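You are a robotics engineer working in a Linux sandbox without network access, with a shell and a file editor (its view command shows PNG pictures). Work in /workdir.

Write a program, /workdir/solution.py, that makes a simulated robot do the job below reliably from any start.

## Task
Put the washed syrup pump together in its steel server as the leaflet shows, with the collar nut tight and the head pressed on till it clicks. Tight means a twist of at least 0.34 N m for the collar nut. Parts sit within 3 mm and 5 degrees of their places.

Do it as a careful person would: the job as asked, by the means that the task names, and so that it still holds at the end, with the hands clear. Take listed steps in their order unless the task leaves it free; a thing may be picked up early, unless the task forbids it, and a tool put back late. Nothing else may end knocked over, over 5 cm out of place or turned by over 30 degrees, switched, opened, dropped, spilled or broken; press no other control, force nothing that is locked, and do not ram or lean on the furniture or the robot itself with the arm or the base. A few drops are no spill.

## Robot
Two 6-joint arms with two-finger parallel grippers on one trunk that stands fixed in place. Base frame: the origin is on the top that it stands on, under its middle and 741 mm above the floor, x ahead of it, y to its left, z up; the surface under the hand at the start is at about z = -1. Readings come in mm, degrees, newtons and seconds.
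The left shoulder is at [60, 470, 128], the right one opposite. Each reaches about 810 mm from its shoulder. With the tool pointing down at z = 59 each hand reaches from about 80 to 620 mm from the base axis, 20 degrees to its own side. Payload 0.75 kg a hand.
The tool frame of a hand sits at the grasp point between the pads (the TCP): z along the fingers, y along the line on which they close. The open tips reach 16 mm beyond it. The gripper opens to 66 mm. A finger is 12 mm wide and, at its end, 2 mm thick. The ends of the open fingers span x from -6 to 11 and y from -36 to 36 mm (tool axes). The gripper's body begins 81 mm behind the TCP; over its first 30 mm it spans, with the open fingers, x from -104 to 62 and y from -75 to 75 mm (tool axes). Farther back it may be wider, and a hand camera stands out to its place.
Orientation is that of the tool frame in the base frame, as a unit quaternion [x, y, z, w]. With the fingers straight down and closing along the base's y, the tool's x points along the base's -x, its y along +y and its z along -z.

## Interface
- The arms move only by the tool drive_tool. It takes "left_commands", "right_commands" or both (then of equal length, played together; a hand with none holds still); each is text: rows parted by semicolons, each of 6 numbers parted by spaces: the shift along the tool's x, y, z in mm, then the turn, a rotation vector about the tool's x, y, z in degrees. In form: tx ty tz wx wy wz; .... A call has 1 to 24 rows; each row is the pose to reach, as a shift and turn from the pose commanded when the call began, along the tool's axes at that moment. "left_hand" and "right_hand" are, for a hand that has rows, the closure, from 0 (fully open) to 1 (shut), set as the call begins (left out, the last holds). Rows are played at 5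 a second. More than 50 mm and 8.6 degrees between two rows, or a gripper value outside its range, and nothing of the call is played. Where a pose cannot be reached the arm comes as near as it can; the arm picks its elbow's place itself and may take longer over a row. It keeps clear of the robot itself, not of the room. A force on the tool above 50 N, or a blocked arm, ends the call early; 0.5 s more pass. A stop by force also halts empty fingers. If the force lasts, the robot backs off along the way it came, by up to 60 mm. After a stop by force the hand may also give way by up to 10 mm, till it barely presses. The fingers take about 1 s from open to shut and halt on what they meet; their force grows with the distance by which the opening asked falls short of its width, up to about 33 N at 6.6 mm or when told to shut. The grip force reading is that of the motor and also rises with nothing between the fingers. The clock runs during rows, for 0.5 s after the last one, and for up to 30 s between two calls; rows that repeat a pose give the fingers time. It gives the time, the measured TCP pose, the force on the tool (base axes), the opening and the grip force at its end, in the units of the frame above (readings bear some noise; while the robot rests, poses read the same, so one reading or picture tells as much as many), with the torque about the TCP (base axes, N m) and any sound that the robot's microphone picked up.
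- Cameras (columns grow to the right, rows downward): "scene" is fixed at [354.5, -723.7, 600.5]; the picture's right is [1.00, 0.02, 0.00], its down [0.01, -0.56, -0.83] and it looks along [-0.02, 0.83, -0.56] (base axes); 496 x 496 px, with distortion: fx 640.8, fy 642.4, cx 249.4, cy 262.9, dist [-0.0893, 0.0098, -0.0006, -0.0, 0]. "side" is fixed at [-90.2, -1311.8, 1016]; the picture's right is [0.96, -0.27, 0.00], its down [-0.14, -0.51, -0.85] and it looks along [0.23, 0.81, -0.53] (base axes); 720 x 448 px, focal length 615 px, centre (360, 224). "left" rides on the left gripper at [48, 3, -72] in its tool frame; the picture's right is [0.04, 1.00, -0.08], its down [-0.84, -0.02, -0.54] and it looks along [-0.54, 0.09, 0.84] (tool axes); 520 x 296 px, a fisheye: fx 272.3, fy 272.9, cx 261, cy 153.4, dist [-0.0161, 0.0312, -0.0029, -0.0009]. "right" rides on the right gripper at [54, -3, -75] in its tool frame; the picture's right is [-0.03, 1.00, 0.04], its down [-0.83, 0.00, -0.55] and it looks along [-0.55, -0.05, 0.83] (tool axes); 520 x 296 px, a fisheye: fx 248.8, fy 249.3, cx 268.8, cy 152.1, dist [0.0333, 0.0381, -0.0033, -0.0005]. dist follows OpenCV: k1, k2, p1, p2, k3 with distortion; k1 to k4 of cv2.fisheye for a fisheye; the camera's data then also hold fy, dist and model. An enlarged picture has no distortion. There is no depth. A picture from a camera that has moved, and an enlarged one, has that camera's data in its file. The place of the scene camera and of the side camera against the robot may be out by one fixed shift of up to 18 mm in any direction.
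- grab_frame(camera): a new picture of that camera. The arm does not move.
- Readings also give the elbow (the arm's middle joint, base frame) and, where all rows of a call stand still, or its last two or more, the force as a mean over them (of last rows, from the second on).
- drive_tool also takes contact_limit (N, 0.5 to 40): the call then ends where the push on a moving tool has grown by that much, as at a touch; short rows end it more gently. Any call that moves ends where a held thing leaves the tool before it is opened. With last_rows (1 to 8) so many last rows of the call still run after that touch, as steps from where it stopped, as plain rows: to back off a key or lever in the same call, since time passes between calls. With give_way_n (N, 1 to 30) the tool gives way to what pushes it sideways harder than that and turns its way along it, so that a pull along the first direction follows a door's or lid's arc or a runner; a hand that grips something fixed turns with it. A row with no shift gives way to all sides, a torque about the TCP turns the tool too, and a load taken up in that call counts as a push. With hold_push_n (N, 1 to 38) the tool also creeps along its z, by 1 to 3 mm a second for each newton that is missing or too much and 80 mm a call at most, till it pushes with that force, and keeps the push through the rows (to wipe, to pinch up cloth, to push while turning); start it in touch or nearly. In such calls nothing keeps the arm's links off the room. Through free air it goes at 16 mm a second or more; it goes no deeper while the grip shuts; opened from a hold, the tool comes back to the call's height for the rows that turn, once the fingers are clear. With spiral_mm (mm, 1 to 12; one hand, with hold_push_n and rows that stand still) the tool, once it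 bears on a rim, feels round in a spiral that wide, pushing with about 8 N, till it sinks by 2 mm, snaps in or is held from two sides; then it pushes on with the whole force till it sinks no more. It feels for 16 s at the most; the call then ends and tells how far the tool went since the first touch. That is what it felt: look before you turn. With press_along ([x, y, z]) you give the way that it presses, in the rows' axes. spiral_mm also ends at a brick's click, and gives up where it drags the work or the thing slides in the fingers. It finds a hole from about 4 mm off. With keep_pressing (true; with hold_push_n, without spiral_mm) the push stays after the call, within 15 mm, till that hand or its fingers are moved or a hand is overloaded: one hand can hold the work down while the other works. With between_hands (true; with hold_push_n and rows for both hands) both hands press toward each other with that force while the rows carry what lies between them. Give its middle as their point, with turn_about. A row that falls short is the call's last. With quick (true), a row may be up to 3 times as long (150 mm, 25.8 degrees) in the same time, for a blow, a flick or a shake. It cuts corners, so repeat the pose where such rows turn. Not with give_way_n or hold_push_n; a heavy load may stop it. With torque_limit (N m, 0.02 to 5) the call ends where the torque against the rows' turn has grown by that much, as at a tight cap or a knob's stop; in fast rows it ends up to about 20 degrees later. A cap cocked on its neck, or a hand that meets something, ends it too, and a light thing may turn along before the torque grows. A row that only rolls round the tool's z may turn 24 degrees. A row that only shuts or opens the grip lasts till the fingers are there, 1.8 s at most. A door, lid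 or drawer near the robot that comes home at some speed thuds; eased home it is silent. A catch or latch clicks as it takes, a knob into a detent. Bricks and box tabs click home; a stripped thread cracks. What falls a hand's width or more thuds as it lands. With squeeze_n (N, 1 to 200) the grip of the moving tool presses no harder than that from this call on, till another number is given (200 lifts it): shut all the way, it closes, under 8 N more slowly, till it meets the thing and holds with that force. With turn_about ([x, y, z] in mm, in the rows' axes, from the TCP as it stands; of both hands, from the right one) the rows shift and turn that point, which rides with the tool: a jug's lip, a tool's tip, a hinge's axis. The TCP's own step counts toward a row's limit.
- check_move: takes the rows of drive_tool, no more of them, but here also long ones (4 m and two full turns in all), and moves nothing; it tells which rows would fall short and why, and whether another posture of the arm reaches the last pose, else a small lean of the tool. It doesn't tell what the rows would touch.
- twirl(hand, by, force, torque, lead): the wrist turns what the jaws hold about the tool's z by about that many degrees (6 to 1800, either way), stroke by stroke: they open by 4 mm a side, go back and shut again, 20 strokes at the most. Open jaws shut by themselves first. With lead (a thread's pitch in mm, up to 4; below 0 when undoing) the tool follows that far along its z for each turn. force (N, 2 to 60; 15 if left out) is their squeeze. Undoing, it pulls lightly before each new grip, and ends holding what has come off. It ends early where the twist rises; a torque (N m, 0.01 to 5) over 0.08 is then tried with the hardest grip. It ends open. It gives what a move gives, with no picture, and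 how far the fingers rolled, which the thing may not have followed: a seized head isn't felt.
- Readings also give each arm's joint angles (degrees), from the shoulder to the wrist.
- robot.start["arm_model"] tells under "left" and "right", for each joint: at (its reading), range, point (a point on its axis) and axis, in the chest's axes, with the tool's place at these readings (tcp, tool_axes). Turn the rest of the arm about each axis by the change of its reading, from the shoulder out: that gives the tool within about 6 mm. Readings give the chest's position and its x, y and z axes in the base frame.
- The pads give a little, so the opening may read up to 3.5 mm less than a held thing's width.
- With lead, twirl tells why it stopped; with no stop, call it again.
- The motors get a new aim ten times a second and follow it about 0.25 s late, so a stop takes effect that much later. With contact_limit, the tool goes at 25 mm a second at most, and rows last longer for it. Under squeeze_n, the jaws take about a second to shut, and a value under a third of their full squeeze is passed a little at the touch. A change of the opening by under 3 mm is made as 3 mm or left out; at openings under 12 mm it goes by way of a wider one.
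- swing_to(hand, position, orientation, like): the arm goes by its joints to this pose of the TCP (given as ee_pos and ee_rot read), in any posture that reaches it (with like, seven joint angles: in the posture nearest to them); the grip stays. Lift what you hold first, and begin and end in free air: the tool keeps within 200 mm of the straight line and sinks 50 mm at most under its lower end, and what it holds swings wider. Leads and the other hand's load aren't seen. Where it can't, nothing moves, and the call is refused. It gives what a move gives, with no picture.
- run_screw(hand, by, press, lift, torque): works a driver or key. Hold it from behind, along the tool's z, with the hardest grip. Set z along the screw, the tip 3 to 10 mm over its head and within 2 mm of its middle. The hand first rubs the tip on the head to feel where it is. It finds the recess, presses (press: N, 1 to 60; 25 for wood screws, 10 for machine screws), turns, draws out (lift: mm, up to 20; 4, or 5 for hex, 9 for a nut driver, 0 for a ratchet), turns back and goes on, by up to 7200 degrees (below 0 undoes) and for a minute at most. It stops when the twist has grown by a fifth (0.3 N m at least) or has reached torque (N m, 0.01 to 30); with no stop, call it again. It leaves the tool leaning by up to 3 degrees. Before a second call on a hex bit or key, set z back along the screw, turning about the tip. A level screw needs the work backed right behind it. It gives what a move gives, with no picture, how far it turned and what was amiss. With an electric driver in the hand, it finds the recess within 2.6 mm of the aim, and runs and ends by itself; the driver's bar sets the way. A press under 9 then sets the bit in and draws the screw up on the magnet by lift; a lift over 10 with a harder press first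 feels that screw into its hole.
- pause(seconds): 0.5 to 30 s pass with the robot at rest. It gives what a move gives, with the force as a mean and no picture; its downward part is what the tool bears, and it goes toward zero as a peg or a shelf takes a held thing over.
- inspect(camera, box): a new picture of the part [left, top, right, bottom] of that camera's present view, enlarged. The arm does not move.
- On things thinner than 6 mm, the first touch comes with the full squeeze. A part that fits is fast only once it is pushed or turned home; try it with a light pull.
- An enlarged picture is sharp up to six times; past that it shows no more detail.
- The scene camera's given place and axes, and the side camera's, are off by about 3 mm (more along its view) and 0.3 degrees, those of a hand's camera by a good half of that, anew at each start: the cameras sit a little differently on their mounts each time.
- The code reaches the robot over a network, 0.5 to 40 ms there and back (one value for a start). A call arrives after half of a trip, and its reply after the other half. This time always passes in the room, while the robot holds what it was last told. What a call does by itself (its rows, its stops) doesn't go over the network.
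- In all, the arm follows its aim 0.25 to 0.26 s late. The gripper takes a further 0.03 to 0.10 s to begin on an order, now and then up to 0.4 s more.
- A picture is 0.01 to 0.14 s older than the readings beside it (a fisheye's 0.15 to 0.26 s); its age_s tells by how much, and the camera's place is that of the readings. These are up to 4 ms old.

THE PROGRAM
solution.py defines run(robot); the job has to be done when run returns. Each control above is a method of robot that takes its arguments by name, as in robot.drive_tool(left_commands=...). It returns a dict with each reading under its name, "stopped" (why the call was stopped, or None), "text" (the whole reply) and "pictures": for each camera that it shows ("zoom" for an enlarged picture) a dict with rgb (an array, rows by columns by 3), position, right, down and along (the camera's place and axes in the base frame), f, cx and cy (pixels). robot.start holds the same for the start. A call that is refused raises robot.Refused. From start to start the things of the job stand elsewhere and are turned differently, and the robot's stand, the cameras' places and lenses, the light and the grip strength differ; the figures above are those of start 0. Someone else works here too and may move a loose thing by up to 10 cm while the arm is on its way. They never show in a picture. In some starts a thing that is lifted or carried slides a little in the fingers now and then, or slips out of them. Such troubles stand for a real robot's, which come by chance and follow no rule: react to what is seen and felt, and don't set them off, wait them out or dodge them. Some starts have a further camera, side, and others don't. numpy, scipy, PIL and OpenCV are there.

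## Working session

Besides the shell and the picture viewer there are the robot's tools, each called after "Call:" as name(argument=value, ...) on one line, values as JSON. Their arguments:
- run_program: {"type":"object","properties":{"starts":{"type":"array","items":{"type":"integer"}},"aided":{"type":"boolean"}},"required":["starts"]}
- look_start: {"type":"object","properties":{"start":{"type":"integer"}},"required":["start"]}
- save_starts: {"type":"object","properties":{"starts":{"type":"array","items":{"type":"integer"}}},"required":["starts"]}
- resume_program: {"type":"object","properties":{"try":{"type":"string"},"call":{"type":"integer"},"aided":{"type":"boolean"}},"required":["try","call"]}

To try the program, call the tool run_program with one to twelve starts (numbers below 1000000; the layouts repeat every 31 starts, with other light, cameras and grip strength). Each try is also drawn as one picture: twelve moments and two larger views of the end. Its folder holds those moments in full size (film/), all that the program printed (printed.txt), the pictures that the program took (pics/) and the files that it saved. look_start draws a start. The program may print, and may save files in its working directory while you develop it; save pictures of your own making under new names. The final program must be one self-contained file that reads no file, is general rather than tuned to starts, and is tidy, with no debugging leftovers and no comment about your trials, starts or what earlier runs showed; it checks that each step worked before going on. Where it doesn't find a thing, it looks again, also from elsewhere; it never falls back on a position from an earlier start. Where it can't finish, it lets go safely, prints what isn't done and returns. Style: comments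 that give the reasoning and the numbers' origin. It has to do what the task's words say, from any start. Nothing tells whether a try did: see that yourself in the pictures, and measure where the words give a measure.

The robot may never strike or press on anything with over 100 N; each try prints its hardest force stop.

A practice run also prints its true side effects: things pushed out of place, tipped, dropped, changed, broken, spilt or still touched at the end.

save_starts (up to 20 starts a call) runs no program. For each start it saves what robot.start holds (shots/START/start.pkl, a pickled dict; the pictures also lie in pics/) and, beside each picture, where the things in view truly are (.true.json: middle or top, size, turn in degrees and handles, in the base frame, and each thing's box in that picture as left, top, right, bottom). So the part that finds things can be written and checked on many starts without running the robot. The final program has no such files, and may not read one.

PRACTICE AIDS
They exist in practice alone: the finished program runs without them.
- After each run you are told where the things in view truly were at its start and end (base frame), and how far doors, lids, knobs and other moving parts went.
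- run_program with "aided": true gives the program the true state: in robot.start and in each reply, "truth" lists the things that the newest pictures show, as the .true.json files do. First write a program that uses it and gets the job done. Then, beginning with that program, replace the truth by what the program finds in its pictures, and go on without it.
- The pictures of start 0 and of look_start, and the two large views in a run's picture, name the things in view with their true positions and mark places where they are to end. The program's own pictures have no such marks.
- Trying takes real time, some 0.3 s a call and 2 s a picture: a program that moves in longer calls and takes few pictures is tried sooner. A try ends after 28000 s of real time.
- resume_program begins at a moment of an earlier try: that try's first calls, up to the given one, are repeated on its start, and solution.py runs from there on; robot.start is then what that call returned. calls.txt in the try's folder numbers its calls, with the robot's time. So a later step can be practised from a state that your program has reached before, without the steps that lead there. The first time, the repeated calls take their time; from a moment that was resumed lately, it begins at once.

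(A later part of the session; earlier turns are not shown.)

```bash
cd /workdir && cat src/p4_arms.py; cat src/p2_shapes.py
```

```text
# ---------------------------------------------------------------------------------------------
# Driving the soft arms
# ---------------------------------------------------------------------------------------------

def between(start, end, shift, angle):
    """Even poses on the straight way from start (left out) to end, with steps no larger than these."""
    step = step_between(start, end)
    count = max(1, int(np.ceil(max(norm(step[:3]) / shift, norm(step[3:]) / angle))))
    return [nudged(start, step * k / count) for k in range(1, count + 1)]


class Arm:
    """One arm. Its joints stick, so each is commanded ahead of its goal by what it takes to slide."""

    # From commanded less read angles: half the width of each joint's dead band, and the scatter
    # of where it comes to rest after sliding on, or back.
    BAND = np.array([0.08, 0.75, 0.3, 0.12, 0.2, 0.18])
    SCATTER_ON = np.array([0.08, 0.12, 0.14, 0.14, 0.15, 0.18])
    SCATTER_BACK = np.array([0.11, 0.28, 0.2, 0.17, 0.2, 0.24])

    def __init__(self, robot, scene, hand):
        self.robot, self.scene, self.hand = robot, scene, hand
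        self.band, self.way = self.BAND, np.zeros(6)
        self.reply, self.heard = robot.start, []
        self.command = self.neutral()

    @property
    def q(self):
        return self.scene.q[self.hand]

    @property
    def pose(self):
        return self.scene.tool(self.hand)

    @property
    def opening(self):
        return self.scene.opening[self.hand]

    @property
    def yaw(self):
        return yaw_of(self.pose)

    @property
    def push(self):
        """The downward push of the tool. Friction adds about 3 N to it on the way down."""
        return self.reply[self.hand + "_force"][2]

    @property
    def twist(self):
        """The torque against a clockwise turn, seen from above."""
        return self.reply[self.hand + "_moment"][2]

    def lead(self, q, way):
        """Command less reading of joints that slide that way. Shoulder and elbow also sag."""
        load = np.sin(np.radians(q[1] + UPPER_ARM_SKEW))
        return np.array([0, -0.75 - load, -0.4, 0, 0, 0]) + way * (self.band + np.array([0, 0.4 * load, 0, 0, 0, 0]))

    def neutral(self):
        """The command that holds the arm where it is, with each joint in the middle of its dead band."""
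        return forward(self.hand, self.q + self.lead(self.q, 0))

    def note(self, reply):
        self.reply = reply
        self.heard.append(str(reply.get("heard")))
        for hand in HANDS:
            self.scene.opening[hand] = reply[hand + "_opening"]
            self.scene.moved(hand, joints_for(hand, read_pose(reply, hand)))

    def play(self, commands, **options):
        """Drive through these commanded poses. Tells why it was stopped, if it was."""
        commands = [row for pair in itertools.pairwise([self.command, *commands]) for row in between(*pair, 48, 8.2)]
        for first in range(0, len(commands), 24):   # a call takes 24 rows, each up to 50 mm and 8.6 degrees
            back = inverse(self.command)
            rows = [np.r_[(back @ pose)[:3, 3], turn_of(back @ pose)] for pose in commands[first:first + 24]]
            text = "; ".join(" ".join(f"{value:.3f}" for value in row) for row in rows)
            self.note(self.robot.drive_tool(**{self.hand + "_commands": text}, **options))
            self.command = commands[first + len(rows) - 1]
            if self.reply["stopped"]:
                self.command = self.neutral()
                break
        return self.reply["stopped"]

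    def paced(self, path):
        """More rows where the shoulder lifts a long lever. If it lagged behind the elbow, the tool would dive."""
        weight = weight_of(self.scene.held_by(self.hand))
        for last, q in itertools.pairwise([self.q, *path]):
            most = max(0.8, 2 * (10.4 - shoulder_load(last, weight)))
            yield from np.linspace(last, q, int(max(0, last[1] - q[1]) / most) + 2)[1:]

    def follow(self, path, free=True, rest=3, **options):
        """Go through these joint readings, one a row. In free air, learn the friction from it.

        Some rows of rest follow, since the arm trails by 0.25 s and a picture is as old again.
        """
        way, lead = self.way, joints_for(self.hand, self.command) - self.q
        commands, last, driven = [], self.q, np.zeros(6, bool)
        for q in self.paced(path):
            slides = abs(q - last) > 0.02
            way = np.where(slides, np.sign(q - last), way)
            lead = np.where(slides, self.lead(q, way), lead)
            last, driven = np.where(slides, q, last), driven | slides
            commands.append(forward(self.hand, last + lead))
        stopped = self.play(commands + commands[-1:] * rest, **options)
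        # In free air, friction makes the readings show up to 15 N and 0.3 N m.
        felt = max(norm(self.reply[self.hand + "_force"]) / 15, norm(self.reply[self.hand + "_moment"]) / 0.35)
        if free and (stopped or felt > 1.5):
            raise Bump(stopped or f"the {self.hand} hand met something")
        if free and felt < 1:
            # Rows count from the last command, which the robot never tells. So about half of a miss
            # corrects its estimate, and a little the dead band of the joints that turned back.
            miss = driven * np.clip(last - self.q, -1.5, 1.5)
            widen = 0.15 * miss * way * (way * self.way < 0)
            self.command, self.band = forward(self.hand, last + lead - 0.55 * miss + widen * way), self.band + widen
        self.way = way
        return stopped

    def glide(self, goal, step=35, **options):
        """Move the tool straight to a true pose."""
        return self.follow([self.scene.joints_at(self.hand, pose) for pose in between(self.pose, goal, step, 7)],
                           **options)

    def grip(self, opening, force=200):
        """Open or shut the fingers. They take a second, and up to 0.5 s to begin."""
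        closure = float(np.clip(1 - opening / FULL_OPENING, 0, 1))
        self.play([self.command] * 5, squeeze_n=force, **{self.hand + "_hand": closure})

    def press(self, goal, force, until=lambda: False):
        """Feel down to the goal in small steps. Tells whether that force stopped it on the way."""
        whole, firm = step_between(goal, self.pose), 0
        for _ in range(70):
            lack, left = force - self.push, self.pose[2, 3] - goal[2, 3]
            # Friction can fake a light push in one reading, but not one near the robot's 50 N stop.
            firm = 2 if self.push > 39 else firm + 1 if lack < 0 else 0
            if firm == 2 or left < 0.7 or until():
                break
            # The soft arm veers and tips under load, so half of that is taken back each time.
            # It also yields to side forces, or it would wind up against a bore that guides it.
            step = 0.5 * step_between(self.pose, nudged(goal, whole * min(1, left / whole[2])))
            step[:2] += 0.1 * np.array(self.reply[self.hand + "_force"][:2])
            step[2] = -np.clip(min(lack / 2, left), 1, 5 if left > 20 else 3.5)
            if self.play([nudged(self.command, step)] * 2):
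                raise Trouble(self.reply["stopped"])
        return firm == 2

    def relax(self):
        """Stay in place, without pressing."""
        self.play([self.neutral()] * 2)
        self.way = np.zeros(6)

    def best_step(self, goal, point, slack):
        """Joint readings that bring a point of the tool nearest to where it is at the goal.

        Slack holds the errors in shift and turn that weigh the same. A joint that moves adds its
        scatter and one that rests adds none, so only those move that are worth it.
        """
        at = frame(position=point)
        now = self.pose @ at
        error = step_between(now, goal @ at) / slack
        rates = np.array([step_between(now, self.scene.tool(self.hand, self.q + 0.01 * one) @ at)
                          for one in np.eye(6)]).T / 0.01 / np.c_[slack]
        steps = []
        for moving in list(itertools.product((False, True), repeat=6))[1:]:
            step = np.linalg.lstsq(rates * moving, error, rcond=None)[0] * moving
            scatter = moving * np.where(step * self.way < 0, self.SCATTER_BACK, self.SCATTER_ON)
            steps.append((norm(rates @ step - error) ** 2 + 0.5 * norm(rates * scatter) ** 2, step))
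        return self.q + min(steps, key=lambda pair: pair[0])[1]

    def miss(self, goal, point):
        at = frame(position=point)
        return step_between(goal @ at, self.pose @ at)

    def settle(self, goal, point, slack, tries=8):
        """Inch to the goal until the point is within the slack. Tells whether it got there."""
        for _ in range(tries):
            if norm(self.miss(goal, point) / slack) < 1:
                return True
            self.follow([self.best_step(goal, point, slack)])
        return norm(self.miss(goal, point) / slack) < 1


# ---------------------------------------------------------------------------------------------
# Shapes. Sizes were measured in enlarged pictures; the whole pump shares one scale factor,
# which the filter finds anew. A part's origin is the middle of its foot, z its axis.
# ---------------------------------------------------------------------------------------------

class Shape:
    """What a part looks like and what room it takes.

    rings (radius, z), squares (half width, z) and lines (polylines) are its sharp edges.
    rods (start, end, radius) are round walls, whose outline depends on the eye.
    tubes (inner radius, outer radius, bottom, top) and boxes (the same in half widths) are solid.
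    """

    SPACING = 2.5   # between edge samples
    ROUGH = 0.12    # how far the true edges may lie from these
    SKIN = 0.3      # solids shrink by this, so that they do not hide their own edges
    SURE = 0.6      # share of the outline that has to show: the part gives 0.7 up, others under 0.45

    def __init__(self, rings=(), squares=(), lines=(), rods=(), tubes=(), boxes=(), period=0):
        self.rods = [(np.array(a, float), np.array(b, float), r) for a, b, r in rods]
        self.tubes, self.boxes = tubes, boxes
        self.period = period   # the turn about z that leaves its looks unchanged; 0: any
        self.height = max(solid[3] for solid in (*tubes, *boxes))
        self.curves = []
        for radius, z in rings:
            points = circle(radius, z, max(28, int(2 * np.pi * radius / self.SPACING)))
            self.curves.append((points, unit(np.cross(UP, points))))
        sides = [[rot_z(a) @ (w, -w, z), rot_z(a) @ (w, w, z)]
                 for w, z in squares for a in range(0, 360, 90)]
        for line in (*sides, *lines):
            pieces = [self.along(a, b) for a, b in itertools.pairwise(np.array(line, float))]
            self.curves.append(tuple(np.vstack(column) for column in zip(*pieces)))
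        self.skin = self.outer_points()
        self.radius = norm(self.skin[:, :2], axis=1).max()
        self.girth = max(solid[1] for solid in (*tubes, *boxes))   # the same without corners and spout

    def along(self, start, end):
        count = int(np.clip(norm(end - start) / self.SPACING, 1, 22))
        points = start + (np.arange(count)[:, None] + 0.5) / count * (end - start)
        return points, np.tile(unit(end - start), (count, 1))

    def outer_points(self):
        points = [circle(r, z, 16) for _, r, low, high in self.tubes
                  for z in np.linspace(low, high, int((high - low) / 12) + 2)]
        for _, w, low, high in self.boxes:
            for z, angle in itertools.product((low, high), range(0, 360, 90)):
                points.append(np.linspace((w, -w, z), (w, w, z), 9) @ rot_z(angle).T)
        points += [np.linspace(a, b, 6) + (0, 0, dz) for a, b, r in self.slanted_rods() for dz in (-r, r)]
        return np.vstack(points)

    def slanted_rods(self):
        return [rod for rod in self.rods if norm((rod[1] - rod[0])[:2]) > 0]

    def outlines(self, eye):
        for start, end, radius in self.rods:
            axis = unit(end - start)
            toward = eye - start - axis * (axis @ (eye - start))
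            cosine = radius / max(norm(toward), 1e-6)
            if cosine < 0.9:
                for side in (1, -1):
                    out = cosine * unit(toward) + side * np.sqrt(1 - cosine ** 2) * np.cross(axis, unit(toward))
                    yield self.along(start + radius * out, end + radius * out)

    def edges(self, eye):
        """Points, tangents and curve numbers of the edges that an eye (in its frame) can see."""
        curves = [*self.curves, *self.outlines(eye)]
        points, tangents = (np.vstack(column) for column in zip(*curves))
        numbers = np.concatenate([np.full(len(c[0]), k) for k, c in enumerate(curves)])
        seen = ~self.hides(eye, points, self.SKIN)
        return points[seen], tangents[seen], numbers[seen]

    def hides(self, eye, points, shrink):
        """Whether the line from each point to the eye passes through the solids."""
        ray = eye - points
        ray[abs(ray) < 1e-6] = 1e-6
        hidden = np.zeros(len(points), bool)
        for square, solids in ((False, self.tubes), (True, self.boxes)):
            for inner, outer, low, high in solids:
                ends = (np.array([[low + shrink], [high - shrink]]) - points[:, 2]) / ray[:, 2]
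                enter, leave = np.clip(ends.min(0), 0, 1), np.clip(ends.max(0), 0, 1)
                farthest = np.maximum(*(norm((points + t[:, None] * ray)[:, :2], np.inf if square else 2, 1)
                                        for t in (enter, leave)))
                if square:
                    walls = ((outer - shrink) * np.array([[[-1]], [[1]]]) - points[:, :2]) / ray[:, :2]
                    crosses = np.maximum(enter, walls.min(0).max(1)) < np.minimum(leave, walls.max(0).min(1))
                else:
                    nearest = np.clip(-(points * ray)[:, :2].sum(1) / (ray[:, :2] ** 2).sum(1), enter, leave)
                    crosses = norm((points + nearest[:, None] * ray)[:, :2], axis=1) < outer - shrink
                hidden |= (enter < leave) & crosses & (farthest > inner + shrink)
        for start, end, radius in self.slanted_rods():
            for bead in np.linspace(start, end, 8):
                share = np.clip(((bead - points) * ray).sum(1) / (ray * ray).sum(1), 0, 1)
                hidden |= norm(points + share[:, None] * ray - bead, axis=1) < radius - shrink
        return hidden

    def distance(self, points):
        """Distance from points to the part, with its bores taken as filled."""
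        gaps = []
        for order, solids in ((2, self.tubes), (np.inf, self.boxes)):
            radial = norm(points[:, :2], order, 1)
            for _, outer, low, high in solids:
                side, end = radial - outer, np.maximum(low - points[:, 2], points[:, 2] - high)
                gaps.append(np.where((side > 0) & (end > 0), np.hypot(side, end), np.maximum(side, end)))
        for start, end, radius in self.slanted_rods():
            share = np.clip((points - start) @ (end - start) / norm(end - start) ** 2, 0, 1)
            gaps.append(norm(points - start - share[:, None] * (end - start), axis=1) - radius)
        return np.min(gaps, axis=0)


class Ball(Shape):
    """A mirror ball. On the table its rim is faint, but the horizon in it is plain to see."""

    def __init__(self, radius, on_table):
        super().__init__(tubes=[(0, radius, 0, 2 * radius)])
        self.on_table = on_table

    def edges(self, eye):
        middle = self.radius * UP
        view = unit(eye - middle)
        across = unit(np.cross(view, (0.31, 0.95, 0.02)))
        ring = circle(1, 0, 32 if self.on_table else 96)
        sine = self.radius / norm(eye - middle)
        rim = sine * view + np.sqrt(1 - sine ** 2) * (ring[:, :1] * across + ring[:, 1:2] * np.cross(view, across))
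        curves = [rim, unit(view + ring)] if self.on_table else [rim]
        tangents = [unit(np.roll(curve, -1, 0) - np.roll(curve, 1, 0)) for curve in curves]
        return middle + self.radius * np.vstack(curves), np.vstack(tangents), np.arange(len(curves)).repeat(len(ring))


class Coil(Shape):
    """A right-handed spring whose ends lie flat. Its edges are the two sides of its wire."""

    ROUGH = 0.3   # the wire is faceted, and its underside mirrors the table
    SURE = 0.47

    def __init__(self, radius, wire, height, turns, flat):
        super().__init__(tubes=[(radius - wire, radius + wire, 0, height)], period=360)
        wound = (np.arange(16 * turns) + 0.5) / 16
        self.wire = wire
        self.path = np.c_[radius * np.cos(2 * np.pi * wound), radius * np.sin(2 * np.pi * wound),
                          np.interp(wound, [flat, turns - flat], [wire + 0.5, height - wire - 0.5])]

    def edges(self, eye):
        tangents = unit(np.gradient(self.path, axis=0))
        side = self.wire * unit(np.cross(tangents, eye - self.path))
        quarters = np.arange(2 * len(side)) * 4 // (2 * len(side))
        return np.vstack([self.path + side, self.path - side]), np.vstack([tangents] * 2), quarters


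def wall(radius, low, high):
    return (0, 0, low), (0, 0, high), radius


SERVER_CORNERS = [[(x, y, 20), (x, y, 97.8)] for x in (-60.6, 60.6) for y in (-60.6, 60.6)]
NECK = dict(rings=[(21.55, 29.7), (19.3, 29.7), (18.0, 28.4), (21.7, 10.1)], rods=[wall(21.75, 10.5, 28)],
            tubes=[(18.0, 21.6, 0, 28.4), (19.3, 21.55, 20, 29.7)])
SHAPES = {
    "server": Shape(
        squares=[(60.6, 97.8), (48.3, 97.8), (47.0, 96.1)], lines=SERVER_CORNERS,
        boxes=[(47.0, 60.6, 0, 96.1), (48.3, 60.6, 90, 97.8)], period=90),
    "closed": Shape(   # the server under its lid, for finding it again
        squares=[(60.6, 97.8), (57.6, 100.6)], lines=SERVER_CORNERS, boxes=[(0, 60.6, 0, 97.8)], period=90),
    "lid": Shape(squares=[(57.6, 10.0)], boxes=[(15, 57.6, 7, 10.0), (15, 46.3, 0, 8)], period=90, **NECK),
    "neck": Shape(**NECK),   # of the seated lid, whose edge cannot be told from the server's rim in glare
    "cylinder": Shape(
        rings=[(21.5, 99.8), (15.6, 99.8), (14.1, 98.4), (21.5, 91.2), (17.65, 0)],
        rods=[wall(17.65, 1, 90), wall(21.5, 91.2, 99.8)],
        tubes=[(14.1, 17.65, 0, 95), (14.1, 21.5, 91.2, 98.4), (15.6, 21.5, 95, 99.8)]),
    "ball": Ball(6.35, on_table=True), "lifted ball": Ball(6.35, on_table=False),
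    "spring": Coil(11.25, 0.95, 43.0, turns=7, flat=0.65),
    "plunger": Shape(
        rings=[(8.3, 101.5), (7.3, 101.5), (13.8, 11.9), (13.75, 0.5), (13.8, 4.7), (13.8, 7.2)],
        rods=[wall(8.9, 13, 57), wall(8.9, 57, 100.5), wall(13.8, 1, 11.9)],
        tubes=[(7.3, 8.9, 10, 100.6), (7.3, 8.3, 90, 101.5), (0, 13.8, 0, 11.9)]),
    "nut": Shape(
        rings=[(27.2, 22.4), (9.4, 22.4), (27.25, 0)], rods=[wall(27.5, 0, 22.4)],
        tubes=[(9.4, 27.2, 0, 22.4)]),
    "ring": Shape(
        rings=[(14.6, 13.6), (10.3, 13.6), (9.3, 12.65), (14.6, 0)], rods=[wall(14.6, 0, 13.6)],
        tubes=[(9.3, 14.6, 0, 12.65), (10.3, 14.6, 9, 13.6)]),
    # The spout points along the head's x.
    "head": Shape(
        rings=[(18.55, 29.3), (22.5, 25.4), (22.5, 17.5), (15.65, 0)],
        rods=[wall(22.5, 17.5, 25.4), wall(15.65, 0, 14), ((23, 0, 20.5), (56, 0, 20.5), 4.85),
              ((62.8, 0, 16), (66.9, 0, 7), 4.85)],
        tubes=[(0, 15.65, 0, 18), (0, 22.5, 17.5, 25.4), (0, 18.55, 20, 29.3)], period=360),
}
# The tall parts topple when they fall. From their sizes: the axis's tilt then, and the middle's height.
TOPPLED = {"cylinder": (87.6, 19.75), "spring": (90.0, 12.2), "plunger": (93.2, 11.65)}


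def toppled(name, scale, side=1):
    """The pose of a part that lies with its middle over the origin and its top toward this side of x."""
    tilt, height = TOPPLED[name]
    axes = rot_y(side * tilt)
    return frame(axes, scale * (height * UP - SHAPES[name].height / 2 * axes[:, 2]))


# The gripper in tool axes, measured in pictures from the side. A finger is a wedge; each row
# is one cut through it: z, x from and to, and y from and to beyond half the opening.
FINGER = np.array([(16.5, -1.4, 8.7, 0.0, 1.2), (-31, -17.9, 21.0, 4.4, 22.0),
                   (-47, -24.0, 30.0, 6.5, 26.0), (-70, -24.0, 30.0, 8.0, 27.0)])
# The three edges of a fingertip that stand out against the table in the hand's own camera.
FINGER_OUTLINE = np.array([[(-1.4, -0.1, 16.5), (-11.2, 2.55, -11.5)], [(-1.4, -0.1, 16.5), (8.7, -0.1, 16.5)],
                           [(8.7, 0.8, 16.5), (14.05, 13.95, -11.5)]])
PAD_X = 3.5        # the middle of the fingertips
TIP_Z = FINGER[0, 0]
FULL_OPENING = 66.0
# Rail, hand camera, the bracket opposite to it and the wrist, by their opposite corners.
GRIPPER_BLOCKS = [((-18, -74, -96), (22, 74, -70)), ((20, -13, -95), (67, 13, -66)),
                  ((-112, -26, -142), (-30, 26, -96)), ((-36, -30, -200), (22, 30, -96))]


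def finger_corners(opening, side):
    """Corners of each cut through one finger, in order round the cut."""
    return np.array([[(x, side * (opening / 2 + y), z) for x, y in ((x0, y0), (x1, y0), (x1, y1), (x0, y1))]
                     for z, x0, x1, y0, y1 in FINGER])


def fingers_hide(eye, points, opening, margin=0.8):
    """Whether the line from each point to the eye (in tool axes) passes through a finger."""
    hidden = np.zeros(len(points), bool)
    for side in (1, -1):
        for low, high in itertools.pairwise(finger_corners(opening, side)):
            planes = ConvexHull(np.vstack([low, high]), qhull_options="QJ").equations
            outside = points @ planes[:, :3].T + planes[:, 3] - margin
            rate = (eye - points) @ planes[:, :3].T
            crossing = -outside / np.where(abs(rate) < 1e-9, 1e-9, rate)
            enter = np.where(rate < 0, crossing, 0).max(axis=1)
            leave = np.where(rate >= 0, crossing, 1).min(axis=1)
            hidden |= np.maximum(enter, 0) < np.minimum(leave, 1)
    return hidden


def finger_edges(opening):
    """The fingertips' outline, like Shape.edges."""
    ends = np.vstack([(FINGER_OUTLINE + (0, opening / 2, 0)) * (1, side, 1) for side in (1, -1)])
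    points = np.vstack([np.linspace(a, b, 18)[1:-1] for a, b in ends])
    return points, unit(ends[:, 1] - ends[:, 0]).repeat(16, axis=0), np.arange(len(ends)).repeat(16)
```

```bash
cd /workdir && cat src/p3_filter.py; cat devtail.py; cat full.py; cat build.py
```

```text
# ---------------------------------------------------------------------------------------------
# The filter: where everything is, and how wrong the arms and cameras read
# ---------------------------------------------------------------------------------------------

PARTS = ("server", "lid", "cylinder", "inlet ball", "spring", "plunger", "nut", "ring",
         "outlet ball", "head")   # in the leaflet's order


def shape_of(name):
    return SHAPES[name.split()[-1]]


class Fit:
    """How well a part's outline lay on a picture: the share of its samples that met an edge."""

    def __init__(self, share=0.0, samples=0, surprise=0.0, state=None, spread=None, shape=Shape):
        self.share, self.samples, self.surprise = share, samples, surprise
        self.state, self.spread = state, spread
        # It takes less to correct a part where it is expected than to tell it from all other things.
        self.fair = bool(samples >= 20 and share >= 0.75 * shape.SURE and surprise < 5)
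        self.sure = bool(samples >= 50 and share >= shape.SURE and surprise < 5)

    def __bool__(self):
        return self.fair


class Scene:
    """An extended Kalman filter over small corrections to all poses."""

    # Standard deviations. Those of the cameras and arms follow the task's description.
    ARM_DOUBT = {"joints": [0.8, 1, 1, 3, 3, 3], "sag": [0.8] * 3, "base": [7] * 3 + [0.4] * 3,
                 "tip": [2.5] * 3, "local": [0.7] * 3 + [0.15] * 3, "mount": [1.3] * 3 + [0.2] * 3}
    LOCAL_RANGE = 150.0   # travel after which the unexplained rest of an arm's error is new
    # Play of the seated parts: shifts, and turns about a point 30 mm up, where the plunger is guided.
    PLAY = {"lid": [0.8, 0.8, 0, 0, 0, 0.5], "cylinder": [0.25, 0.25, 0.1, 0, 0, 0], "nut": [0.3, 0.3, 0.3, 0, 0, 0],
            "plunger": [0.3, 0.3, 0.6, 1.3, 1.3, 0], "ring": [0.5, 0.5, 0, 0, 0, 0]}

    def __init__(self, start):
        doubts = {"scale": [0.025], "table": [6.0], "scene": [9] * 3 + [0.3] * 3, "side": [9] * 3 + [0.3] * 3}
        doubts.update({(hand, key): doubt for hand in HANDS for key, doubt in self.ARM_DOUBT.items()})
        doubts.update({name: [0] * 6 for name in PARTS})
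        ends = np.cumsum([len(doubt) for doubt in doubts.values()])
        self.slot = {key: np.arange(end - len(doubt), end) for (key, doubt), end in zip(doubts.items(), ends)}
        self.state = np.zeros(ends[-1])
        self.state[self.slot["scale"]], self.state[self.slot["table"]] = 0.985, -4.0
        self.spread = np.diag(np.concatenate(list(doubts.values())) ** 2.0)
        self.parent, self.nominal = {}, {}   # a part rests on "table", on a part, or is in a hand
        self.pinned = {}
        self.q = {hand: joints_for(hand, read_pose(start, hand)) for hand in HANDS}
        self.opening = {hand: start[hand + "_opening"] for hand in HANDS}
        self.mount = {hand: inverse(read_pose(start, hand)) @ Picture(hand, start["pictures"][hand]).given
                      for hand in HANDS}
        self.random = np.random.default_rng(0)

    # ----- poses -----

    def value(self, key, state=None):
        return (self.state if state is None else state)[self.slot[key]]

    @property
    def scale(self):
        return self.value("scale")[0]

    @property
    def table(self):
        return self.value("table")[0]

    def tool(self, hand, q=None, state=None):
        """Where the tool truly is when the motors read q."""
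        q = self.q[hand] if q is None else q
        joints, sag, base, tip, local = (self.value((hand, key), state)
                                         for key in ("joints", "sag", "base", "tip", "local"))
        true = q + joints
        levers = np.sin(np.radians([q[1] + UPPER_ARM_SKEW, q[1] + q[2], q[1] + q[2] + q[4]]))
        true[[1, 2, 4]] += sag * levers
        foot = frame(position=SHOULDER[hand])
        return nudged(nudged(foot, base) @ inverse(foot) @ forward(hand, true) @ frame(position=tip), local)

    def joints_at(self, hand, pose):
        """The motor readings at which the tool is truly at the pose."""
        read = pose
        for _ in range(3):
            q = joints_for(hand, read)
            read = forward(hand, q) @ inverse(self.tool(hand, q)) @ pose
        return joints_for(hand, read)

    def eye(self, picture, state=None):
        if picture.camera in HANDS:
            mount = nudged(self.mount[picture.camera], self.value((picture.camera, "mount"), state))
            return self.tool(picture.camera, picture.q, state) @ mount
        return nudged(picture.given, self.value(picture.camera, state))

    def relative(self, name, state=None):
        """A part's pose on its parent."""
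        return nudged(self.nominal[name], self.value(name, state))

    def pose(self, name, state=None):
        if name in HANDS:
            return self.tool(name, state=state)
        pose, parent = self.relative(name, state), self.parent[name]
        if parent == "table":
            return shifted(pose, self.value("table", state) * UP)
        if parent not in HANDS:
            pose[:3, 3] *= self.value("scale", state)
        return self.pose(parent, state) @ pose

    def points(self, name, points):
        return apply(self.pose(name), self.scale * np.asarray(points, float))

    def stack(self, name):
        """A part and all that rests on it."""
        return [name] + [top for rider, parent in self.parent.items() if parent == name for top in self.stack(rider)]

    def held_by(self, hand):
        return next((name for name, parent in self.parent.items() if parent == hand), None)

    # ----- changes -----

    def put(self, name, parent, pose, doubt, pivot=(0, 0, 0)):
        """Place a part anew. Its doubts are shifts and turns about the pivot, in the parent's axes."""
        slot = self.slot[name]
        self.parent[name], self.nominal[name] = parent, pose
        self.state[slot] = self.spread[slot, :] = self.spread[:, slot] = 0
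        self.loosen(name, doubt, pivot)

    def loosen(self, name, doubt, pivot=(0, 0, 0)):
        modes = np.eye(6)
        lever = self.relative(name)[:3, :3] @ -np.asarray(pivot, float)
        modes[:3, 3:] = np.radians(np.cross(np.eye(3), lever).T)
        modes = modes * doubt
        if not shape_of(name).period:   # a round part's turn about its axis cannot be seen
            axis = self.relative(name)[:3, 2]
            modes[3:] -= np.outer(axis, axis @ modes[3:])
        self.spread[np.ix_(self.slot[name], self.slot[name])] += modes @ modes.T

    def doubt_turn(self, name, angle):
        """Take a part's turn about its own axis as unknown by this much, whatever was known before."""
        spin = np.zeros(len(self.state))
        spin[self.slot[name][3:]] = self.relative(name)[:3, 2]
        others = np.eye(len(spin)) - np.outer(spin, spin)
        self.spread = others @ self.spread @ others + angle ** 2 * np.outer(spin, spin)

    def pin(self, name, height):
        """From now on a part counts as lying square at this height on its parent, within its play."""
        yaw = heading(self.relative(name)[:, 0])
        self.pinned[name] = frame(rot_z(yaw - wrap(yaw, 90)), height * UP)
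        self.shaken()

    def shaken(self, times=1.0):
        """After a touch, the server may have slid and its parts lie anywhere within their play."""
        self.loosen("server", times * np.array([1, 1, 0, 0, 0, 1.5]))
        for name, seat in self.pinned.items():
            self.put(name, self.parent[name], seat, self.PLAY[name], 30 * UP)

    def doubt_arm(self, hand, times):
        slot = self.slot[hand, "local"]
        self.spread[slot, slot] += np.square(times * np.array(self.ARM_DOUBT["local"]))

    def forget(self, name):
        self.parent.pop(name, None)

    def swap(self, one, other):
        for entries in (self.slot, self.parent, self.nominal):
            entries.update({b: entries.pop(a) for a, b in ((one, other), (other, one)) if a in entries})

    def snapshot(self):
        return self.state.copy(), self.spread.copy(), dict(self.parent), dict(self.nominal)

    def revert(self, snapshot):
        self.state, self.spread, self.parent, self.nominal = (item.copy() for item in snapshot)

    def moved(self, hand, q):
        """Take a new reading. The farther the arm went, the less its local error is known."""
        step = step_between(forward(hand, self.q[hand]), forward(hand, q))
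        kept = np.exp(-(norm(step[:3]) + 2 * norm(step[3:]) + 0.3) / self.LOCAL_RANGE)
        slot = self.slot[hand, "local"]
        self.state[slot] *= kept
        self.spread[slot, :] *= kept
        self.spread[:, slot] *= kept
        self.spread[slot, slot] += (1 - kept ** 2) * np.square(self.ARM_DOUBT["local"])
        self.q[hand] = q

    # ----- pictures -----

    def in_camera(self, picture, name, state):
        """Pose in the camera's frame and scale of a part, or of a hand's fingers."""
        scale = 1.0 if name in HANDS else self.value("scale", state)[0]
        return inverse(self.eye(picture, state)) @ self.pose(name, state), scale

    def sensitivity(self, picture, name):
        """How that pose (6 rows) and scale (1 row) change with the state."""
        owners, link = {"scale", "table", picture.camera}, name
        while link is not None:
            owners.add(link)
            link = self.parent.get(link)
        pose, scale = self.in_camera(picture, name, self.state)
        rows = np.zeros((7, len(self.state)))
        for key, slot in self.slot.items():
            if (key[0] if isinstance(key, tuple) else key) in owners:
                for index in slot:
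                    state = self.state.copy()
                    state[index] += 1e-3
                    other, other_scale = self.in_camera(picture, name, state)
                    rows[:, index] = np.r_[step_between(pose, other), other_scale / scale - 1] / 1e-3
        if name not in HANDS and not self.looks_of(name).period:   # a round part tells nothing of the server's turn
            rows[:, self.slot["server"][5]] = 0
        return rows

    def hidden(self, picture, points, but=(), state=None):
        """Whether other parts or the camera's own fingers stand before points in the base frame."""
        eye = self.eye(picture, state)[:3, 3]
        hidden = np.zeros(len(points), bool)
        for other in self.parent:
            if other not in but:
                back = inverse(self.pose(other, state))
                hidden |= shape_of(other).hides(apply(back, eye) / self.scale,
                                                apply(back, points) / self.scale, Shape.SKIN)
        if picture.camera in HANDS and picture.camera not in but:
            back = inverse(self.tool(picture.camera, picture.q, state))
            hidden |= fingers_hide(apply(back, eye), apply(back, points), self.opening[picture.camera])
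        return hidden

    def looks_of(self, name):
        if name.endswith("ball") and self.parent[name] != "table":
            return SHAPES["lifted ball"]
        return SHAPES["neck"] if name == "lid" and name in self.pinned else shape_of(name)

    def samples(self, picture, name, state):
        """The visible edge samples in the camera's frame: origin, points, normals, curve numbers."""
        pose, scale = self.in_camera(picture, name, state)
        if name in HANDS:
            points, tangents, curves = finger_edges(self.opening[name])
        else:
            points, tangents, curves = self.looks_of(name).edges(inverse(pose)[:3, 3] / scale)
        points = apply(pose, scale * points)
        seen = picture.holds(picture.project(points))
        seen[seen] = ~self.hidden(picture, apply(self.eye(picture, state), points[seen]), (name,), state)
        points = points[seen]
        return pose[:3, 3], points, picture.normals(points, tangents[seen] @ pose[:3, :3].T), curves[seen]

    def coarse_step(self, picture, origin, points, normals, doubt):
        """The best of many poses drawn from the doubt, narrowed down round by round."""
        pick = self.random.permutation(len(points))[:130]
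        points, normals = points[pick], normals[pick]
        values, vectors = np.linalg.eigh(doubt)
        root = vectors * np.sqrt(np.maximum(values, 0))
        # Order the modes by how far they move the outline, in pixels.
        _, reach, modes = np.linalg.svd(pixel_rates(picture, origin, points).reshape(-1, 7) @ root,
                                        full_matrices=False)
        reach, root = reach / np.sqrt(len(points)), root @ modes.T
        if reach[0] < 0.8:
            return np.zeros(7)
        tolerance = max(2.0, reach[0] / 6)
        draws = 1.4 * self.random.standard_normal((int(np.clip(150 * reach[0], 600, 5000)), 7))
        for _ in range(int(np.log(tolerance / 1.5) / np.log(1.5)) + 3):
            steps = draws @ root.T
            turns = Rotation.from_rotvec(steps[:, 3:6], degrees=True).as_matrix() * (1 + steps[:, 6, None, None])
            pixels = picture.project((points - origin) @ turns.transpose(0, 2, 1) + origin + steps[:, None, :3])
            score = (np.exp(-0.5 * (picture.edge_distance(pixels, normals) / tolerance) ** 2).mean(axis=1)
                     - 0.004 * (draws ** 2).sum(axis=1))
            best = draws[np.argsort(-score)[:60]]
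            jitter = np.minimum(0.5, 0.8 * tolerance / (reach + 1e-9))
            draws = np.vstack([best, best.repeat(20, axis=0) + jitter * self.random.standard_normal((1200, 7))])
            tolerance = max(1.3, tolerance / 1.5)
        return root @ best[0]

    def fit(self, picture, name):
        """Lay a part's outline on the picture, without changing the filter yet."""
        origin, points, normals, _ = self.samples(picture, name, self.state)
        if len(points) < 20:
            return Fit()
        rows = self.sensitivity(picture, name)
        cross = self.spread @ rows.T
        doubt = rows @ cross
        units = np.array([1, 1, 1, 1, 1, 1, 0.01])
        weight = np.linalg.inv(doubt + np.diag(1e-6 * units ** 2))
        state = self.state + cross @ weight @ self.coarse_step(picture, origin, points, normals, doubt)
        shape = Shape if name in HANDS else shape_of(name)
        rough = shape.ROUGH * picture.data["f"] / np.median(norm(points, axis=1))
        for reach in max(1.3, 1.3 * rough) * np.array([3.0, 2.3, 1.9, 1.55, 1.55]):
            origin, points, normals, curves = self.samples(picture, name, state)
            if len(points) < 20:
                return Fit()
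            offsets, found = picture.nearest_edge(picture.project(points), normals, reach)
            rates = np.einsum("ni,nik->nk", normals, pixel_rates(picture, origin, points))
            # A curve errs as a whole (by its roughness and 0.4 px of blur), so however many
            # samples it has, it counts as six at most.
            weights = found * np.minimum(1, 6 / np.bincount(curves)[curves]) / (0.4 ** 2 + rough ** 2)
            weights = weights / (1 + (2.5 * offsets / reach) ** 2)
            information = rates.T @ (weights[:, None] * rates)
            gain = cross @ np.linalg.inv(np.eye(7) + information @ doubt)
            state = self.state + gain @ (rates.T @ (weights * offsets) + information @ rows @ (state - self.state))
        step = rows @ (state - self.state)
        spread = self.spread - gain @ information @ cross.T
        return Fit(np.mean(found & (abs(offsets) < reach / 1.55)), len(points), np.sqrt(step @ weight @ step),
                   state, (spread + spread.T) / 2, shape)

    def fit_any_turn(self, picture, name):
        """The best fit from eight turns, since the spring's coils look alike. It is left at that turn."""
        self.doubt_turn(name, 20)
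        fits = []
        for _ in range(8):
            self.nominal[name] = self.nominal[name] @ frame(rot_z(45))
            fits.append((self.fit(picture, name), self.nominal[name]))
        best, self.nominal[name] = max(fits, key=lambda pair: (bool(pair[0]), pair[0].share))
        return best

    def fit_rolled(self, picture, name):
        """The head may roll between the pads. Only the spout shows that, with a tenth of the samples,
        and glare on it can fake some degrees. So a new turn has to fit clearly better."""
        kept, spread = self.fit(picture, name), self.spread
        self.doubt_turn(name, 8)
        rolled, self.spread = self.fit(picture, name), spread
        return rolled if rolled.share > kept.share + 0.04 else kept

    def see(self, picture, name, surprise=5.0):
        """Fit a part and learn from it, if it lies within so many deviations of its expected place."""
        if name == "spring" and self.parent[name] not in HANDS:
            fit = self.fit_any_turn(picture, name)
        elif name == "head" and self.parent[name] != "table":
            fit = self.fit_rolled(picture, name)
        else:
            fit = self.fit(picture, name)
        if fit and fit.surprise < surprise:
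            self.state, self.spread = fit.state, fit.spread
        return fit

    def middle_in(self, picture, name):
        """The pixel of a part's middle, and how it changes with the state."""
        pose, scale = self.in_camera(picture, name, self.state)
        middle = apply(pose, [scale * shape_of(name).height / 2 * UP])
        rates = pixel_rates(picture, pose[:3, 3], middle)[0]
        return picture.project(middle)[0], rates @ self.sensitivity(picture, name)

    def doubt_in(self, picture, name):
        """By how many pixels a part may lie off its expected place in a picture."""
        rows = self.middle_in(picture, name)[1]
        return np.sqrt(np.trace(rows @ self.spread @ rows.T))

    def sighted(self, picture, name, pixel):
        """What follows if a part's middle shows at this pixel, give or take two."""
        expected, rows = self.middle_in(picture, name)
        cross, miss = self.spread @ rows.T, pixel - expected
        weight = np.linalg.inv(rows @ cross + 2.0 ** 2 * np.eye(2))
        return Fit(surprise=np.sqrt(miss @ weight @ miss), state=self.state + cross @ weight @ miss,
                   spread=self.spread - cross @ weight @ cross.T)


def pixel_rates(picture, origin, points):
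    """Pixel motion of points per mm of shift, degree of turn and unit of growth about the origin."""
    arms = points - origin
    motions = [*np.eye(3), *(np.radians(np.cross(axis, arms)) for axis in np.eye(3)), arms]
    pixels = picture.project(points)
    return np.stack([(picture.project(points + 1e-3 * motion) - pixels) / 1e-3 for motion in motions], -1)
# ---- dev only ----
import pickle, sys, time, os
sys.path.insert(0, '/workdir')
np.set_printoptions(precision=2, suppress=True, linewidth=200)
def dlog(*a):
    with open('dev.txt','a') as f: print(*a,file=f)
class Logged:
    def __init__(s, robot):
        s.robot, s.start, s.Refused, s.n = robot, robot.start, robot.Refused, 0
        s.f = open('log.pkl', 'wb'); s.last = robot.start; s.put('start', {}, robot.start)
    def put(s, name, kw, r):
        r = dict(r)
        if r.get('pictures'):
            r['pictures'] = {k: dict(p, rgb=cv2.imencode('.png', np.asarray(p['rgb']))[1]) for k, p in r['pictures'].items()}
        pickle.dump((name, kw, r), s.f); s.f.flush()
    def __getattr__(s, name):
        def call(**kw):
            s.n += 1
            try: r = getattr(s.robot, name)(**kw)
            except s.Refused as e:
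                s.put(name, kw, {'refused': str(e)}); raise
            s.put(name, kw, r); s.last = r
            if r.get('heard') or r.get('stopped'): dlog(f'#{s.n} heard',r.get('heard'),'stopped',(r.get('stopped') or '')[:110])
            return r
        return call
NAME={'syrup server':'server','server lid':'lid','pump cylinder':'cylinder','pump spring':'spring','pump plunger':'plunger','collar nut':'nut','portion ring':'ring','pump head':'head'}
def tr(robot,name):
    k={v:k for k,v in NAME.items()}.get(name,'valve ball')
    return [(t['centre'],t['yaw'],t['tilt'],t['foot_top_z']) for t in robot.last.get('truth',[]) if t['name']==k]
def terr(robot,name,pose):
    return min([norm((np.array(c)+(rot_z(y)@[0,24,0] if name=='head' else 0)-pose[:3,3])[:2]) for c,y,_,_ in tr(robot,name)],default=999)
def overlay(scene,picture,r,n):
    im=picture.rgb.copy()
    for k in r:
        o,P,N,c=scene.samples(picture,k,scene.state if r[k] or r[k].state is None else r[k].state)
        if not len(P): continue
        u=picture.project(P);d,f=picture.nearest_edge(u,N,2.0)
        for a,ok in zip(u,f&(abs(d)<1.3)): cv2.circle(im,tuple(int(v) for v in np.round(a*8)),7,((0,255,0) if r[k] else (255,255,0)) if ok else (255,0,255),-1,cv2.LINE_AA,3)
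    cv2.imwrite(f'v{n:04d}.jpg',im[...,::-1],[1,92])
LAST={}
_see=Scene.see
def see(self,picture,name,**k):
    f=_see(self,picture,name,**k);LAST.update(fit=f,picture=picture);return f
Scene.see=see
_see_all=Eyes.see_all
def see_all(self,picture,named=()):
    r=_see_all(self,picture,named);n=self.robot.n
    dlog(f'  #{n}',picture.camera[0],' '.join(f"{k[:3]}:{100*f.share:.0f}/{f.samples}/{f.surprise:.1f}{'' if f else '!'}" for k,f in r.items() if f.samples or k in named))
    overlay(self.scene,picture,r,n);return r
Eyes.see_all=see_all
_confirm=Eyes.confirm
def confirm(self,view,name,pose,anew):
    LAST.clear();e=terr(self.robot,name,pose@frame(position=shape_of(name).height/2*UP));r=_confirm(self,view,name,pose,anew);f=LAST.get('fit',Fit())
    sc=[a for a,p in view.cache if p is pose]
    dlog(f'  #{self.robot.n} confirm',view.picture.camera,name.replace(' ','_'),int(anew),'lying'*int(tilt_of(pose)>45),f'score {sc[0]:.2f} err {e:.0f} share {f.share:.2f} n {f.samples} sur {f.surprise:.1f}',r)
    if LAST and r: overlay(self.scene,LAST['picture'],{name:f},self.robot.n)
    return r
Eyes.confirm=confirm
_sightings=View.best_poses
def sightings(self,name,*a):
    self.cache=_sightings(self,name,*a);return self.cache
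View.best_poses=sightings
class _P(pickle.Pickler):
    def persistent_id(s,o):
        if isinstance(o,Logged): return 'robot'
        if isinstance(o,type) and globals().get(o.__name__) is o and o.__module__==Job.__module__: return o.__name__
def save(job,tag):
    """checkpoint for resume_program"""
    import gzip
    with gzip.open(f'ck_{tag}.pkl','wb',1) as f: _P(f).dump(job)
    dlog('CK',tag,'call',ROBOT[0].n)
def restore(robot,path):
    import glob,gzip
    R=robot and Logged(robot)
    class U(pickle.Unpickler):
        def persistent_load(s,k): return R if k=='robot' else globals()[k]
    job=U(gzip.open(glob.glob('/workdir/runs/'+path)[0])).load()
    if R:
        for a in job.arms.values(): a.reply=robot.start
    return job
def relief_picture(job,path='relief.png'):
    r=job.plan.clutter;im=cv2.applyColorMap(np.uint8(np.sqrt(r.heights/300)*255),cv2.COLORMAP_TURBO);im=cv2.resize(im,None,fx=2.5,fy=2.5,interpolation=0)
    for n in job.scene.parent:
        for p in (job.eyes.skin(n)-r.grid[0,0]+2.5)/2: im[int(p[0]),int(p[1])]=255
    cv2.imwrite(path,im[::-1,::-1])
def _trace(cls,name,show=lambda s,a,r:''):
    f=getattr(cls,name)
    def g(self,*a,**k):
        t=time.process_time()
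        try: r=f(self,*a,**k)
        except Trouble as e: dlog(f'#{ROBOT[0].n}',name,'raised',repr(e)[:120]);raise
        dlog(f'#{ROBOT[0].n}',name,*[x for x in a if isinstance(x,str)],show(self,a,r),f'cpu{time.process_time()-t:.0f}' if time.process_time()-t>8 else '');return r
    setattr(cls,name,g)
ROBOT=[None]
_li=Logged.__init__
def li(s,robot): _li(s,robot);ROBOT[0]=s
Logged.__init__=li
def _rel(job,n):
    p=inverse(job.scene.pose('server'))@job.scene.pose(n)
    return f"z {job.scene.relative(n)[2,3]:.1f} off {p[:2,3]} tilt {tilt_of(p):.1f} yaw {wrap(heading(p[:,0]),90):.1f}"
def _off(job,n):
    d=job.scene.points(n,SEATS[n].lip*UP)-job.plan.entry_place(n,SEATS[n].lip)
    return rot_z(job.arm.yaw).T@d
_trace(Planner,'server_shift',lambda s,a,r:r)
def _way(r): return r and (r[0],round(yaw_of(r[1])),round(180-tilt_of(r[1])),round(r[2][2]))
for _n in('direct','relay'): _trace(Planner,_n,lambda s,a,r:_way(r))
_trace(Planner,'stroke',lambda s,a,r:np.round(r))
_trace(Planner,'stand_for',lambda s,a,r:None if r is None else (r[:3,3].round(),round(yaw_of(r)),round(tilt_of(r))))
_trace(Arm,'press',lambda s,a,r:f"firm {r} miss {s.miss(a[0],(0,0,0))} F {s.reply[s.hand+'_force']}")
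_trace(Job,'take',lambda s,a,r:f"open {s.arm.opening} lean/twist {np.round(s.lean_and_twist(a[0]),1)} mid {apply(s.scene.relative(a[0]),grasp_of(a[0]).height*s.scene.scale*UP)}")
_trace(Job,'check_mouth',lambda s,a,r:f"off {_off(s,a[1])} tilt {tilt_of(s.scene.pose(a[1])):.1f} lean {s.lean_and_twist(a[1])[0]:.1f} mid {apply(s.scene.relative(a[1]),grasp_of(a[1]).height*s.scene.scale*UP)}")
_trace(Job,'regrip_nut',lambda s,a,r:_rel(s,'nut')+f" server {heading(s.scene.pose('server')[:,0]):.1f} open {s.arm.opening}")
_trace(Job,'check_seat',lambda s,a,r:_rel(s,a[0])+f" seated {s.seated(a[0])} TRUE {tr(ROBOT[0],a[0])}")
_trace(Job,'twist_home',lambda s,a,r:f"M {s.arm.reply[s.arm.hand+'_moment']}")
for _n in('make_room','drag_server','set_down','find','enter','press_on_top','fetch','seat','overview'): _trace(Job,_n,lambda s,a,r:'' if r is None else r)
_trace(Job,'measure',lambda s,a,r:f'{r} '+_rel(s,a[0]))
_recover=Job.recover
def recover(self,trouble):
    name=self.scene.held_by(self.arm.hand)
    print(f'#{ROBOT[0].n}',name,'TROUBLE',str(trouble)[:90]);dlog('TROUBLE',name,trouble);_recover(self,trouble)
Job.recover=recover
_persist=Job.persist
def persist(self,step,name=None):
    if name is None: return _persist(self,step)
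    save(self,name.replace(' ',''))
    if name=='lid': relief_picture(self);print('missing',[n for n in PARTS if n not in self.scene.parent]) if len(self.scene.parent)<10 else 0
    _persist(self,step,name)
    if name=='head': print('DONE calls',ROBOT[0].n,'cpu',round(time.process_time()),_rel(self,'head'))
Job.persist=persist
def go_on(robot,path,name,last='head'):
    job=restore(robot,f"{path}/ck_{name.replace(' ','')}.pkl")
    for n in PARTS[PARTS.index(name):PARTS.index(last)+1]: job.persist(job.install,n)
    job.leave()
_run=run
def run(robot): _run(Logged(robot))
import glob,sys
def core(): return ''.join(open(f).read() for f in sorted(glob.glob('/workdir/src/p*.py')))
open('/workdir/core.py','w').write(core())
if len(sys.argv)>1:
    tail='' if sys.argv[1]=='final' else '\n\n'+open('/workdir/devtail.py').read()+'\n'+open(sys.argv[1]).read()
    open('/workdir/solution.py','w').write(core()+tail)
```

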